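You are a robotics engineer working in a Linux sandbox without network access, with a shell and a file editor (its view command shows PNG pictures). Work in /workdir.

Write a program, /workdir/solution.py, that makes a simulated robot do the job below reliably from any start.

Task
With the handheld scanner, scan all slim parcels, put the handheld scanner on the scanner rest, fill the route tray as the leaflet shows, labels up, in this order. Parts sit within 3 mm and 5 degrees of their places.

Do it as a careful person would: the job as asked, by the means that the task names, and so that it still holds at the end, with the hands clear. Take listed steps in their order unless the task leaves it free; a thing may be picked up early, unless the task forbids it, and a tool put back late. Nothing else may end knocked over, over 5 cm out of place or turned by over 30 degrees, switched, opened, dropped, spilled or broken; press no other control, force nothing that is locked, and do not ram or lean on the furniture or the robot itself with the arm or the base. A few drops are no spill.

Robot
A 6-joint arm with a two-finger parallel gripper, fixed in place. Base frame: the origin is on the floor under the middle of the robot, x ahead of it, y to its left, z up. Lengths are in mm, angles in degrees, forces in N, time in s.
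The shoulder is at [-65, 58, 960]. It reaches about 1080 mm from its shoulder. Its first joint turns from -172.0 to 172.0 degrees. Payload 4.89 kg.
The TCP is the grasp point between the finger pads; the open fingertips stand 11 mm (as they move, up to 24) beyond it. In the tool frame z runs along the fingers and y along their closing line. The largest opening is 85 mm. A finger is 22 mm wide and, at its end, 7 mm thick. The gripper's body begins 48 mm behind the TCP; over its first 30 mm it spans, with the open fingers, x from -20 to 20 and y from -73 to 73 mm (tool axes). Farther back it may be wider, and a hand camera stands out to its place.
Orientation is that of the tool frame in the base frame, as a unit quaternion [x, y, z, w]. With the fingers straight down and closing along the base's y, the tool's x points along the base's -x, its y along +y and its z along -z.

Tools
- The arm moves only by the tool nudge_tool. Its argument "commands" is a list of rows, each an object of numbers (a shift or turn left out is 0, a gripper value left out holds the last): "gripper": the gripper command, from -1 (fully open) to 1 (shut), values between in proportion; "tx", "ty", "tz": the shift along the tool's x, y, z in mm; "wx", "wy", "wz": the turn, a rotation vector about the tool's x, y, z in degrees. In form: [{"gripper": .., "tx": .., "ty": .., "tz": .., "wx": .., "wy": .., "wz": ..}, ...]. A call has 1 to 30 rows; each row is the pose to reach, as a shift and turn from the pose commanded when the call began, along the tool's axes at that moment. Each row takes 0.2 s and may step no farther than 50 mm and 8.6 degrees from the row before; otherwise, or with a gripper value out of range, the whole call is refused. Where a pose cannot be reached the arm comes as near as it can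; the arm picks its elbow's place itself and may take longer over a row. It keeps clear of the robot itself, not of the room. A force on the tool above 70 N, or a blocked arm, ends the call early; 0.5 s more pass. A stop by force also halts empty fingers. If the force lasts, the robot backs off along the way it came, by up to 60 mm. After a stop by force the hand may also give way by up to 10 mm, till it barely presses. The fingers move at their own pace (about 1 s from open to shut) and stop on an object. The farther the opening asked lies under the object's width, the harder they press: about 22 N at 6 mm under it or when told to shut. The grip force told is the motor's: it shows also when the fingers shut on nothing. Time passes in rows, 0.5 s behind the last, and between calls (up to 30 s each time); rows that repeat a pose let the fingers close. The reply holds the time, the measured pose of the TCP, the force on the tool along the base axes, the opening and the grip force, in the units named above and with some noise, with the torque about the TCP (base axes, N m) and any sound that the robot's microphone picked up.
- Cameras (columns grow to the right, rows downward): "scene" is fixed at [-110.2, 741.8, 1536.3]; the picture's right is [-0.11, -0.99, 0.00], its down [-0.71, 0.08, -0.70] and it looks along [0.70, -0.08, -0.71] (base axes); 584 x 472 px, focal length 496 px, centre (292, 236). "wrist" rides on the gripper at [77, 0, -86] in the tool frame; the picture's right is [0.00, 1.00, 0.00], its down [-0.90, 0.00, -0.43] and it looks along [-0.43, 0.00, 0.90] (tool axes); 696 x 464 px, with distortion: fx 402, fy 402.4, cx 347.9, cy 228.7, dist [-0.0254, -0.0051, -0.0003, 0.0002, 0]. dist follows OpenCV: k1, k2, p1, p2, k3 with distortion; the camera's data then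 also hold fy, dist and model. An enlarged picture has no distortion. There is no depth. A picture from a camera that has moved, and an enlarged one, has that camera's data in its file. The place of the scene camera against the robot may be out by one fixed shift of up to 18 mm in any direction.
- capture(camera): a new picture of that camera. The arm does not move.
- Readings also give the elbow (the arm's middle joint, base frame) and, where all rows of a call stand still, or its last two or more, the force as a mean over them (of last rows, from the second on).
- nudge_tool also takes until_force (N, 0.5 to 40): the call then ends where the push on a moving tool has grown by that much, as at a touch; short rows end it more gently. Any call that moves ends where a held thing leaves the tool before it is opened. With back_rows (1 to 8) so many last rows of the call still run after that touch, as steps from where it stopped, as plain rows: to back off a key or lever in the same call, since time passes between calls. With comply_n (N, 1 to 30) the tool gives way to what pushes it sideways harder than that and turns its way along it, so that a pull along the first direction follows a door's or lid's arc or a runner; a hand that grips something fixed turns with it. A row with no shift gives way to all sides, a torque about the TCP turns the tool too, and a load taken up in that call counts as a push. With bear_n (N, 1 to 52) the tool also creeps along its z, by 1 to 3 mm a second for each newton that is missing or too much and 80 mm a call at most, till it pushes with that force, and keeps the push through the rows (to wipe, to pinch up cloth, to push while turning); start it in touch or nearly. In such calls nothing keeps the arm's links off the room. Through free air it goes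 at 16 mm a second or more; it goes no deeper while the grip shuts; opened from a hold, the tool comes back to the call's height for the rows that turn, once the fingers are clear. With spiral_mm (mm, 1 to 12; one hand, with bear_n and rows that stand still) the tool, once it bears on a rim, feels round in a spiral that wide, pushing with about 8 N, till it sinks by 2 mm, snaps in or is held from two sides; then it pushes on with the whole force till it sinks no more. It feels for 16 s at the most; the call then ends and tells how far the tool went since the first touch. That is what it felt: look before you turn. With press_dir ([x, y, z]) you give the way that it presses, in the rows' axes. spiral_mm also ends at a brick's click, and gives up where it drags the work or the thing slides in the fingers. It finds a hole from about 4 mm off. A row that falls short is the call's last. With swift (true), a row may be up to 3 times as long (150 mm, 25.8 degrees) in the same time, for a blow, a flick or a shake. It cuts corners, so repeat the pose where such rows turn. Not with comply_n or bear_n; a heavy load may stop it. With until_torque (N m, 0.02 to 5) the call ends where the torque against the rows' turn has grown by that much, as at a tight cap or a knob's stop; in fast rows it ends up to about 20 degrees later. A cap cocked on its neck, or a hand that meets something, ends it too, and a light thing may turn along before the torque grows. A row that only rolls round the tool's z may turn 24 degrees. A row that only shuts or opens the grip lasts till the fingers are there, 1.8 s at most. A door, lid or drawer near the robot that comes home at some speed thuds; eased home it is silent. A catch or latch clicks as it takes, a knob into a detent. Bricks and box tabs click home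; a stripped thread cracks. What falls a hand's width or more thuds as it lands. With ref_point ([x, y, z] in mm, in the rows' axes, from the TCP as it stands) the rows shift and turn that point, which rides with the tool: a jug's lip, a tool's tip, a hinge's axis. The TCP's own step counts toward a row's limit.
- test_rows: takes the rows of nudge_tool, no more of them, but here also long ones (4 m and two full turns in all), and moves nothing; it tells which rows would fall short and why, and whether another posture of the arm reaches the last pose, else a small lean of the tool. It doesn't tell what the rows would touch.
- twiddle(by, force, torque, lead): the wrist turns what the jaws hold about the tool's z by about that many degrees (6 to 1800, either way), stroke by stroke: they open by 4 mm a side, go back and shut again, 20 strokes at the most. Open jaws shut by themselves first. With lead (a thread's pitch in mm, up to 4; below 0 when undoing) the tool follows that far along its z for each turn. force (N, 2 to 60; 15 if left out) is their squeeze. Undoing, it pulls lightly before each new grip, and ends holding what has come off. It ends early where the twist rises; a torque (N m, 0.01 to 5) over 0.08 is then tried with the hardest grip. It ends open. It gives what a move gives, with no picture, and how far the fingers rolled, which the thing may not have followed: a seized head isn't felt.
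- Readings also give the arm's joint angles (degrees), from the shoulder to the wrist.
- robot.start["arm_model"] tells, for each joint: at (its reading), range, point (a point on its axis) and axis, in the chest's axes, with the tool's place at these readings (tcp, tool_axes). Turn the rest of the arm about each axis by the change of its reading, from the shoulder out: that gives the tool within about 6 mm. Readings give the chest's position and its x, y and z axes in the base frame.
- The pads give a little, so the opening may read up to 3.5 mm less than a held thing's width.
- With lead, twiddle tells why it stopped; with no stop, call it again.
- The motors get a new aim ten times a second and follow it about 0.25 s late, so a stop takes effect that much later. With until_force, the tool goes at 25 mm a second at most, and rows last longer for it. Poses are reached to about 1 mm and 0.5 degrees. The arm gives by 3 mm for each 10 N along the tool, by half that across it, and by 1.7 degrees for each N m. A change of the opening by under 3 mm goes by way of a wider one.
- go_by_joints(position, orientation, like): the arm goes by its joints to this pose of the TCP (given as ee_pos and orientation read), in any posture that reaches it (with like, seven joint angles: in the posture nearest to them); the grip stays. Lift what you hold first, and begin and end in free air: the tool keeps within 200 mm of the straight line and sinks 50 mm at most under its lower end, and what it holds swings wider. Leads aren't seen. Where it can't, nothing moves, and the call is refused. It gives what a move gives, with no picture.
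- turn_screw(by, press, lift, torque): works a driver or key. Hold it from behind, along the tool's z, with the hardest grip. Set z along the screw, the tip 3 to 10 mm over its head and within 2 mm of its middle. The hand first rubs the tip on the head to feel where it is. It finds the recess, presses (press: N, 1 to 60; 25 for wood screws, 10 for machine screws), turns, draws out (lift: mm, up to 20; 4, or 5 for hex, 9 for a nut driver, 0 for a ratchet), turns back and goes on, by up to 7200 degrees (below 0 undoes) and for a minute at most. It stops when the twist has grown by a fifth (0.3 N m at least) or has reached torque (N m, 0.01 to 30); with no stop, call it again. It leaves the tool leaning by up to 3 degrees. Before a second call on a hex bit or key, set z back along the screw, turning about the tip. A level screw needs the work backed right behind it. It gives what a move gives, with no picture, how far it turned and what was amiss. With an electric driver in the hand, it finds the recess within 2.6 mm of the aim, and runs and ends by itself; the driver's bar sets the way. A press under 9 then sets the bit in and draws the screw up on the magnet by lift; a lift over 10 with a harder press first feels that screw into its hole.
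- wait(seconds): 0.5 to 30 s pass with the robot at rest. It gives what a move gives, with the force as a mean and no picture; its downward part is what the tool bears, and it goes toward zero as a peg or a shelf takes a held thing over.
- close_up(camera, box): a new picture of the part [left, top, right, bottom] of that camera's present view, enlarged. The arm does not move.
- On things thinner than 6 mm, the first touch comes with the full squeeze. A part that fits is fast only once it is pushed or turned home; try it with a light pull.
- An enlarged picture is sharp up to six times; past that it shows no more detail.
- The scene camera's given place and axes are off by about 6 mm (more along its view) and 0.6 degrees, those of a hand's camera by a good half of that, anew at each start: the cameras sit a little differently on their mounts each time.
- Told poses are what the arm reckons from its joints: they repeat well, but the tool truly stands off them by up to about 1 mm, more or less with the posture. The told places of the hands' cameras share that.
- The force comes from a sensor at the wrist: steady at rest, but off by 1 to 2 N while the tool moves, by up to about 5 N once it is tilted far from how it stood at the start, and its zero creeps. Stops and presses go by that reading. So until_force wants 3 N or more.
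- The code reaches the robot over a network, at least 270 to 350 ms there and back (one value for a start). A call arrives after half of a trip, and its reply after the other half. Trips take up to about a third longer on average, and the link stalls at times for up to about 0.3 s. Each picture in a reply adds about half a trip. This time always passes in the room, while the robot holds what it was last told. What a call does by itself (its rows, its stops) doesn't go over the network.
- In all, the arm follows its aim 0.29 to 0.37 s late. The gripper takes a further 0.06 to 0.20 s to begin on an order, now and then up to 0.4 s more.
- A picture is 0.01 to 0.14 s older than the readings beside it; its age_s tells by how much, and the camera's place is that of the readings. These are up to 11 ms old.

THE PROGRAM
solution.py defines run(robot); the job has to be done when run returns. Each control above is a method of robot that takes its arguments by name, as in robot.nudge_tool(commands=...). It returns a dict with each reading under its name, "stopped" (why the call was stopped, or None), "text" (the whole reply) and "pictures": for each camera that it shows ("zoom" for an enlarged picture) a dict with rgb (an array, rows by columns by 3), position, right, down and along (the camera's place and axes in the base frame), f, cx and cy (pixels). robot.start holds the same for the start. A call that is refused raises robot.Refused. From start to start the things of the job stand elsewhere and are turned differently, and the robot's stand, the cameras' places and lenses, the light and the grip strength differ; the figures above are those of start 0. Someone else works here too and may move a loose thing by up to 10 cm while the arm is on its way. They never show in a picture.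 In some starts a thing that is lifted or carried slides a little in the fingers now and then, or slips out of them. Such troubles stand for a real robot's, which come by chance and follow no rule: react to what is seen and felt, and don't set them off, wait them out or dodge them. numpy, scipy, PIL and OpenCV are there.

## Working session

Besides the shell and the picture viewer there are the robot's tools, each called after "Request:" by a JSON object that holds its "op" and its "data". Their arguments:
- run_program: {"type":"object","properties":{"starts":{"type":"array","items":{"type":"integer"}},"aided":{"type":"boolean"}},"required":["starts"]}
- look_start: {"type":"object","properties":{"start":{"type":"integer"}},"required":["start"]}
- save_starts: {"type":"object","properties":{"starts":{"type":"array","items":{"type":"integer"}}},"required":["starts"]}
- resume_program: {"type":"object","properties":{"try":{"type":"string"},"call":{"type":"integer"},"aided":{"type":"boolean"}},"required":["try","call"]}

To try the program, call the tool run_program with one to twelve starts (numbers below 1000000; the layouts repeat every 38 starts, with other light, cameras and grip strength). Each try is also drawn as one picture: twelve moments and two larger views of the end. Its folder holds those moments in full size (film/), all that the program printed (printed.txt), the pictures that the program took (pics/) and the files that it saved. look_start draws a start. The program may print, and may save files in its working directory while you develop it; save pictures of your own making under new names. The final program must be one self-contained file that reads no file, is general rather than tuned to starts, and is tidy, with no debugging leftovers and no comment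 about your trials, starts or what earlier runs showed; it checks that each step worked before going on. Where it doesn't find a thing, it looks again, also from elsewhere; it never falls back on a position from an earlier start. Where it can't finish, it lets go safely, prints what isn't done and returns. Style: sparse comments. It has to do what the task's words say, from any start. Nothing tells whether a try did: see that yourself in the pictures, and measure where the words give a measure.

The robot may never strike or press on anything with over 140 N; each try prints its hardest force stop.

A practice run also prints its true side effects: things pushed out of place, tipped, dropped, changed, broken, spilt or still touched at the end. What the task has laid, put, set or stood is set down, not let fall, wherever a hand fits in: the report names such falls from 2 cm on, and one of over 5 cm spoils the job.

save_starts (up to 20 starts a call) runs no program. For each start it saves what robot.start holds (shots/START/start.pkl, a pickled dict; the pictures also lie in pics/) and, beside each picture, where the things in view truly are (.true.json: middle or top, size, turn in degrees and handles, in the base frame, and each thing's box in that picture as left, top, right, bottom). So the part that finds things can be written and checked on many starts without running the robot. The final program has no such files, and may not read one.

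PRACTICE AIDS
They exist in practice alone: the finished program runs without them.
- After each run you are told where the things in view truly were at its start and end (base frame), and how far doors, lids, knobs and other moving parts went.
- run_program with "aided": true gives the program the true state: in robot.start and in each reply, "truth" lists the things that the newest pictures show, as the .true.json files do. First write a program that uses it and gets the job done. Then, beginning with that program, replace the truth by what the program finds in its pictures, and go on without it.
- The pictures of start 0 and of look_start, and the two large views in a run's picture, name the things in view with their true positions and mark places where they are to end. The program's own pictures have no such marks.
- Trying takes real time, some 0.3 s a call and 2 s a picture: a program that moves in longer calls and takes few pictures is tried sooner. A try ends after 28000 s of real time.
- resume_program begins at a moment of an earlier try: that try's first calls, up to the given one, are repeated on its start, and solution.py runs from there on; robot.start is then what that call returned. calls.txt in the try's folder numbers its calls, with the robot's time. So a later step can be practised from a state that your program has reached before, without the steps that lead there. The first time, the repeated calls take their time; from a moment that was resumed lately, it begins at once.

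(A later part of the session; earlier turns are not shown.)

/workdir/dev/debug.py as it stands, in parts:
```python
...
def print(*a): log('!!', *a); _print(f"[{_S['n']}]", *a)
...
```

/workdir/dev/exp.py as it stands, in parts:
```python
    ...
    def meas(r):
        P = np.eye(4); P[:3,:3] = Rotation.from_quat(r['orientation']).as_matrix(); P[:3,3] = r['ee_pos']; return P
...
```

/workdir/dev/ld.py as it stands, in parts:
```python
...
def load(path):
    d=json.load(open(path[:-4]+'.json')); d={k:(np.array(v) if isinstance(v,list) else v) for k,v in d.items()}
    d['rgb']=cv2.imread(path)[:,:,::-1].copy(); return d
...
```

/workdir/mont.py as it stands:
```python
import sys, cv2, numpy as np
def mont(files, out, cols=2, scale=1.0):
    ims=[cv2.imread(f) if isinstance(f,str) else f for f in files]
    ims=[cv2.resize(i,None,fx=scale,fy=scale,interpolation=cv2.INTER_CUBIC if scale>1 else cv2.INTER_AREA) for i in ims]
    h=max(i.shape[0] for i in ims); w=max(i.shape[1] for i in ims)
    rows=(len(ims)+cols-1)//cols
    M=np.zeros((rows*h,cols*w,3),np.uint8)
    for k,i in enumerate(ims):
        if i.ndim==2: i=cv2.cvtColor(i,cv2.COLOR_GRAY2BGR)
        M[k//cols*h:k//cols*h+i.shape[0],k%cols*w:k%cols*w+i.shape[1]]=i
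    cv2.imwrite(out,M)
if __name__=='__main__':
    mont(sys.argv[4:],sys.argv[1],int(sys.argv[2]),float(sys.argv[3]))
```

```bash
cd /workdir && python3 - <<'EOF'
import re
s=open('tmp/meas.py').read()
new='''E={500:"636 543 578 493 522 442 731 435 674 383 617 334 607 517 550 467 702 409 645 358 717 519 885 39 885 38",
501:"672 578 614 528 558 478 766 471 709 420 652 369 641 553 585 503 738 444 681 394 752 554 884 96 884 95",
502:"601 648 543 598 485 548 695 539 638 489 581 439 572 624 515 572 667 515 609 465 681 623 851 127 852 126",
503:"600 649 542 598 485 548 694 541 638 490 580 440 572 624 514 573 666 515 610 465 681 624 798 185 798 185",
504:"672 649 614 599 557 548 767 541 709 491 653 440 642 623 585 573 737 515 680 466 752 625 896 187 895 186",
505:"637 542 579 492 523 441 732 435 675 384 617 334 607 517 550 466 702 409 645 358 716 518 857 58 857 57",
506:"671 649 615 597 557 548 767 541 709 490 652 439 642 623 585 574 737 516 681 465 751 622 903 192 903 192",
507:"601 577 544 528 487 477 696 470 638 420 581 369 572 553 514 503 667 445 610 394 683 554 817 130 816 129",
508:"708 542 650 490 594 440 802 434 744 384 687 333 678 516 621 467 773 408 715 359 787 518 962 35 962 35",
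509:"707 613 649 561 592 513 803 503 745 454 688 404 678 588 621 538 773 480 715 429 787 586 920 122 921 122",
510:"565 542 508 492 451 442 660 435 602 384 545 334 536 517 479 467 631 409 574 359 646 517 791 72 791 72",
511:"599 576 542 525 484 476 694 468 637 418 579 368 571 551 513 502 665 443 608 392 681 551 805 119 805 118"}
'''
s=re.sub(r'E=\{.*?"\}\n',new,s,flags=re.S); open('tmp/meas2.py','w').write(s)
EOF
python3 tmp/meas2.py; python3 tmp/fin.py '052_*'
```

```text
500 [626.1 437.9 -48.7] parcels [0.9 1.1 0.6 1.  0.9 0.5] div [0.1 0.1 0.2 0.8] card [-0.8  0.8] scanner 1.0
501 [661.5 473.6 -48.6] parcels [1.2 0.4 1.3 1.1 0.4 0.4] div [1.3 0.6 0.9 0.7] card [-0.4  0.1] scanner 1.0
502 [590.6 543.9 -48.8] parcels [0.6 0.2 1.  0.7 0.7 0.7] div [1.  1.1 0.5 0.5] card [-0.1 -0.8] scanner 1.4
503 [590.2 544.2 -48.7] parcels [0.6 0.7 0.6 1.1 0.3 0.7] div [1.  0.2 0.4 0.7] card [ 0.1 -0.1] scanner 0.0
504 [661.3 544.3 -48.6] parcels [1.4 0.7 0.3 1.1 0.7 1. ] div [0.5 0.3 0.7 0.9] card [-0.5  0.4] scanner 1.4
505 [626.3 437.7 -48.5] parcels [1.4 0.5 1.3 1.4 1.  0.6] div [0.3 0.5 0.5 0.7] card [-0.8 -0.6] scanner 1.0
506 [661.5 544.3 -48.5] parcels [0.5 1.7 0.2 1.  0.4 1. ] div [0.5 1.  0.8 0.4] card [ 1.  -2.5] scanner 0.0
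507 [590.9 473.7 -48.7] parcels [1.1 0.7 0.9 0.5 0.6 0.5] div [0.2 0.9 0.3 0.5] card [0.5 1.2] scanner 1.4
508 [697.  437.4 -48.9] parcels [1.2 1.7 2.3 1.  0.9 0.2] div [0.7 0.3 0.2 1.1] card [-1.5 -0.2] scanner 0.0
509 [696.9 508.6 -48.8] parcels [0.3 1.9 0.4 2.1 0.8 1. ] div [0.2 0.2 0.5 0.8] card [ 1.1 -2.3] scanner 1.0
510 [555.  438.  -48.7] parcels [0.5 0.5 0.6 1.  0.6 0.5] div [0.2 0.1 0.1 0.1] card [ 0.7 -0.5] scanner 0.0
511 [589.2 472.  -49. ] parcels [0.3 1.3 0.7 0.5 0.6 0.3] div [0.4 0.8 0.4 0.7] card [0.6 0.1] scanner 1.0
```

View /workdir/tmp/v.png

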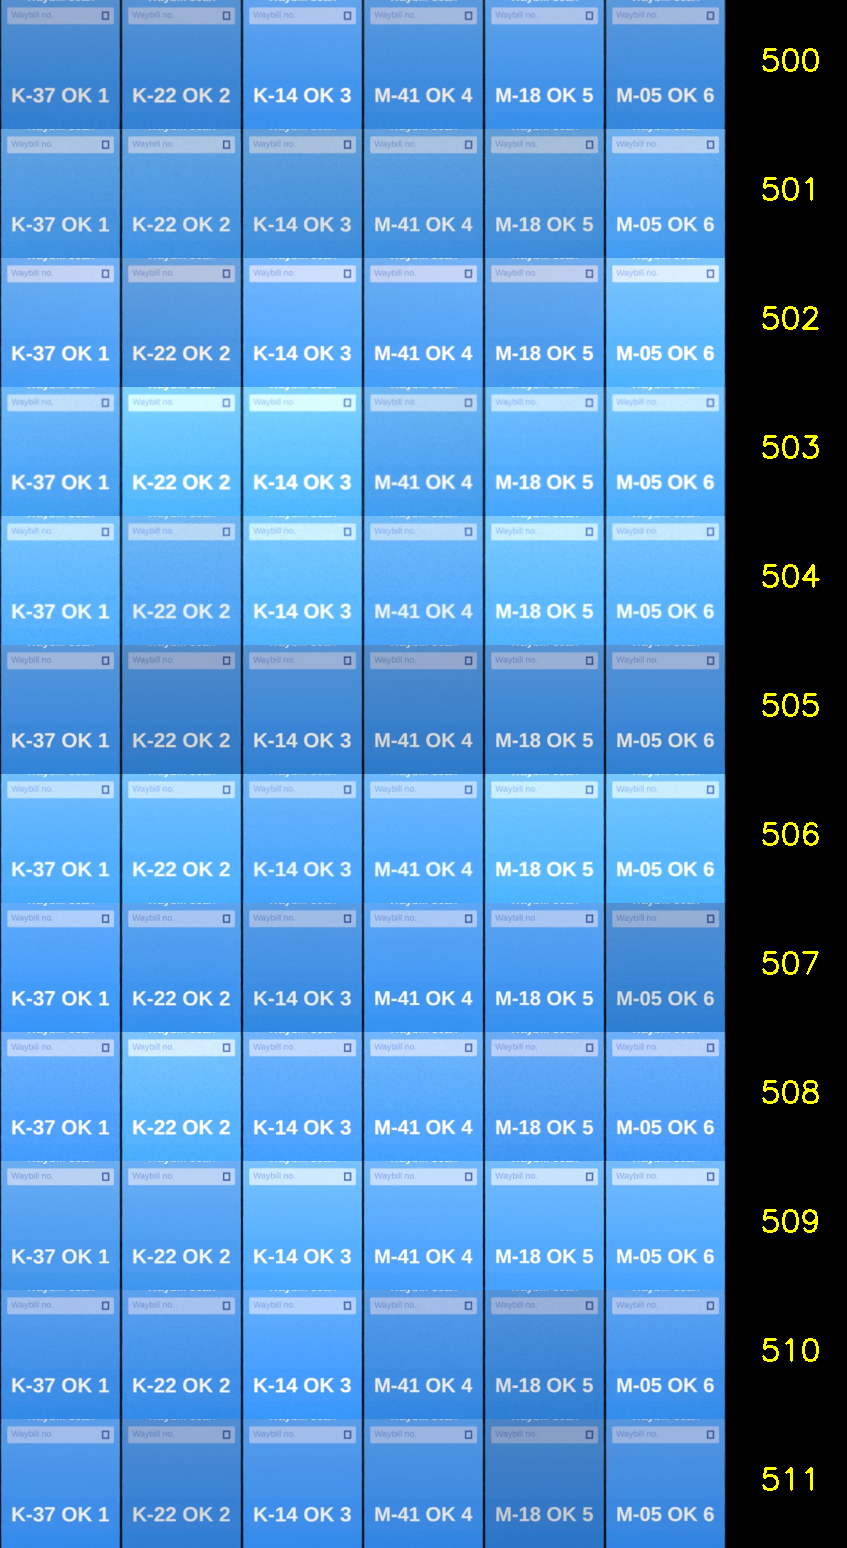

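```bash
cd /workdir && ls shots/0/pics start0/pics; python3 -c "
import json
d=json.load(open('shots/0/pics/000_scene.true.json')); print({k:(v if k!='things' else len(v)) for k,v in d.items()})
for t in d['things'][:4]: print(t)
"; ls runs/00[2-9]*/pics/*zoom* 2>/dev/null | head -20; ls tmp | grep -i leaf
```

```text
shots/0/pics:
000_scene.json
000_scene.png
000_scene.true.json
000_wrist.json
000_wrist.png
000_wrist.true.json

start0/pics:
000_scene.json
000_scene.png
000_wrist.json
000_wrist.png
{'time_s': 0.0, 'things': 13}
{'name': 'handheld scanner', 'centre': [883.0, 237.0, 820.0], 'size': [80.0, 160.0, 21.0], 'yaw': -42.0, 'tilt': 0, 'foot_top_z': [809.0, 831.0], 'box': [417, 121, 490, 162]}
{'name': 'scanner rest', 'top': [883.0, 237.0, 810.0], 'size': [76.0, 156.0], 'yaw': -42.0}
{'name': 'slim parcel', 'centre': [386.0, 708.0, 783.0], 'size': [124.0, 54.0, 58.0], 'yaw': -46.0, 'tilt': 0, 'foot_top_z': [754.0, 812.0], 'box': [248, 298, 318, 379]}
{'name': 'slim parcel', 'centre': [415.0, 936.0, 780.0], 'size': [120.0, 52.0, 52.0], 'yaw': -51.0, 'tilt': 0, 'foot_top_z': [754.0, 806.0], 'box': [112, 301, 190, 375]}
runs/002_start0/pics/001_zoom.json
runs/002_start0/pics/001_zoom.png
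runs/002_start0/pics/002_zoom.json
runs/002_start0/pics/002_zoom.png
runs/002_start0/pics/003_zoom.json
runs/002_start0/pics/003_zoom.png
runs/002_start0/pics/004_zoom.json
runs/002_start0/pics/004_zoom.png
runs/002_start0/pics/005_zoom.json
runs/002_start0/pics/005_zoom.png
runs/002_start0/pics/006_zoom.json
runs/002_start0/pics/006_zoom.png
runs/002_start0/pics/007_zoom.json
runs/002_start0/pics/007_zoom.png
runs/002_start0/pics/008_zoom.json
runs/002_start0/pics/008_zoom.png
runs/004_start0/pics/001_zoom.json
runs/004_start0/pics/001_zoom.png
runs/004_start0/pics/011_zoom.json
runs/004_start0/pics/011_zoom.png
```

```bash
cd /workdir && python3 mont.py tmp/v.png 4 0.5 runs/002_start0/pics/00[1-8]_zoom.png runs/004_start0/pics/*_zoom.png 2>&1 | tail -2; ls runs/004_start0/pics/*_zoom.png | wc -l
```

```text
6
```

View /workdir/tmp/v.png

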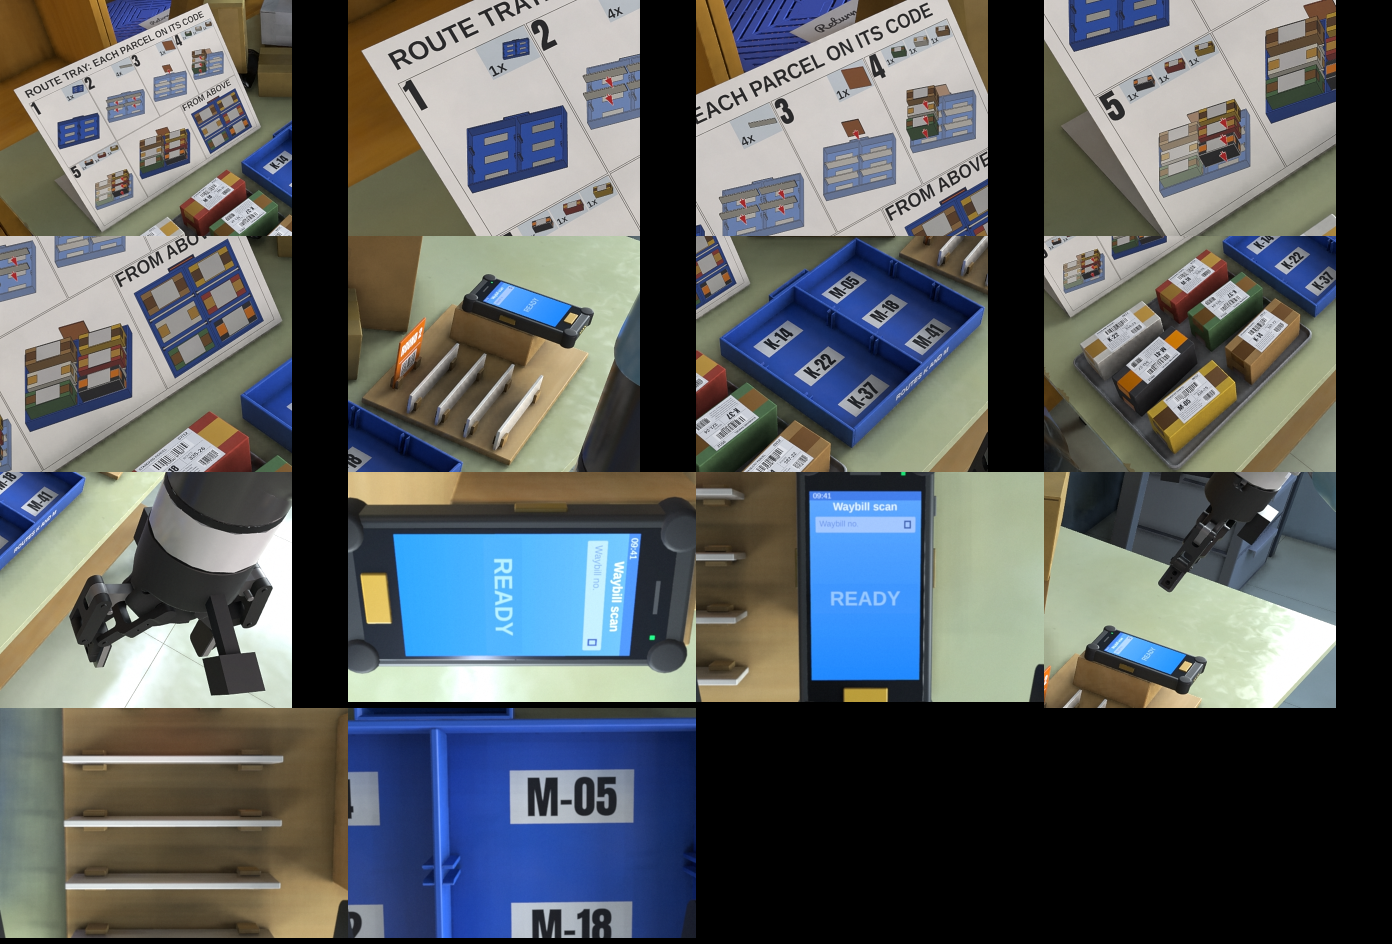

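```bash
cd /workdir && cmp solution.py runs/052_start511/solution.py && cmp solution.py runs/051_start30/solution.py && echo same; grep -nE "open\(|pickle|truth|imwrite|imread|np\.(load|save)|import (os|sys|json|time)|TODO|debug" solution.py; 
echo "slips:"; grep -c -E "left the tool|slipped" runs/05[12]_*/printed.txt | awk -F: '{n+=$2; k+=($2>0)} END{print n" in "k" tries"}'
cat runs/05[12]_*/printed.txt | cut -c1-70 | sed 's/ [0-9KM][-0-9]*:/:/; s/ (stopped.*//' | sort | uniq -c
grep -l "Stopped" runs/05*/printed.txt; wc -l runs/002_start0/solution.py; grep -c nudge runs/002_start0/calls.txt
```

```text
same
slips:
33 in 14 tries
     11 divider: the arm stopped short
      4 parcel: the arm stopped short
      4 parcel: the fingers did not get round it
      1 route card: it met something on the way down
      1 route card: no grip is within reach
      2 route card: the arm stopped short
      1 route card: the fingers did not get round it
      1 scanner: it met something on the way down
     16 scanner: the arm stopped short
runs/050_start28/printed.txt
runs/050_start29/printed.txt
9 runs/002_start0/solution.py
0
```

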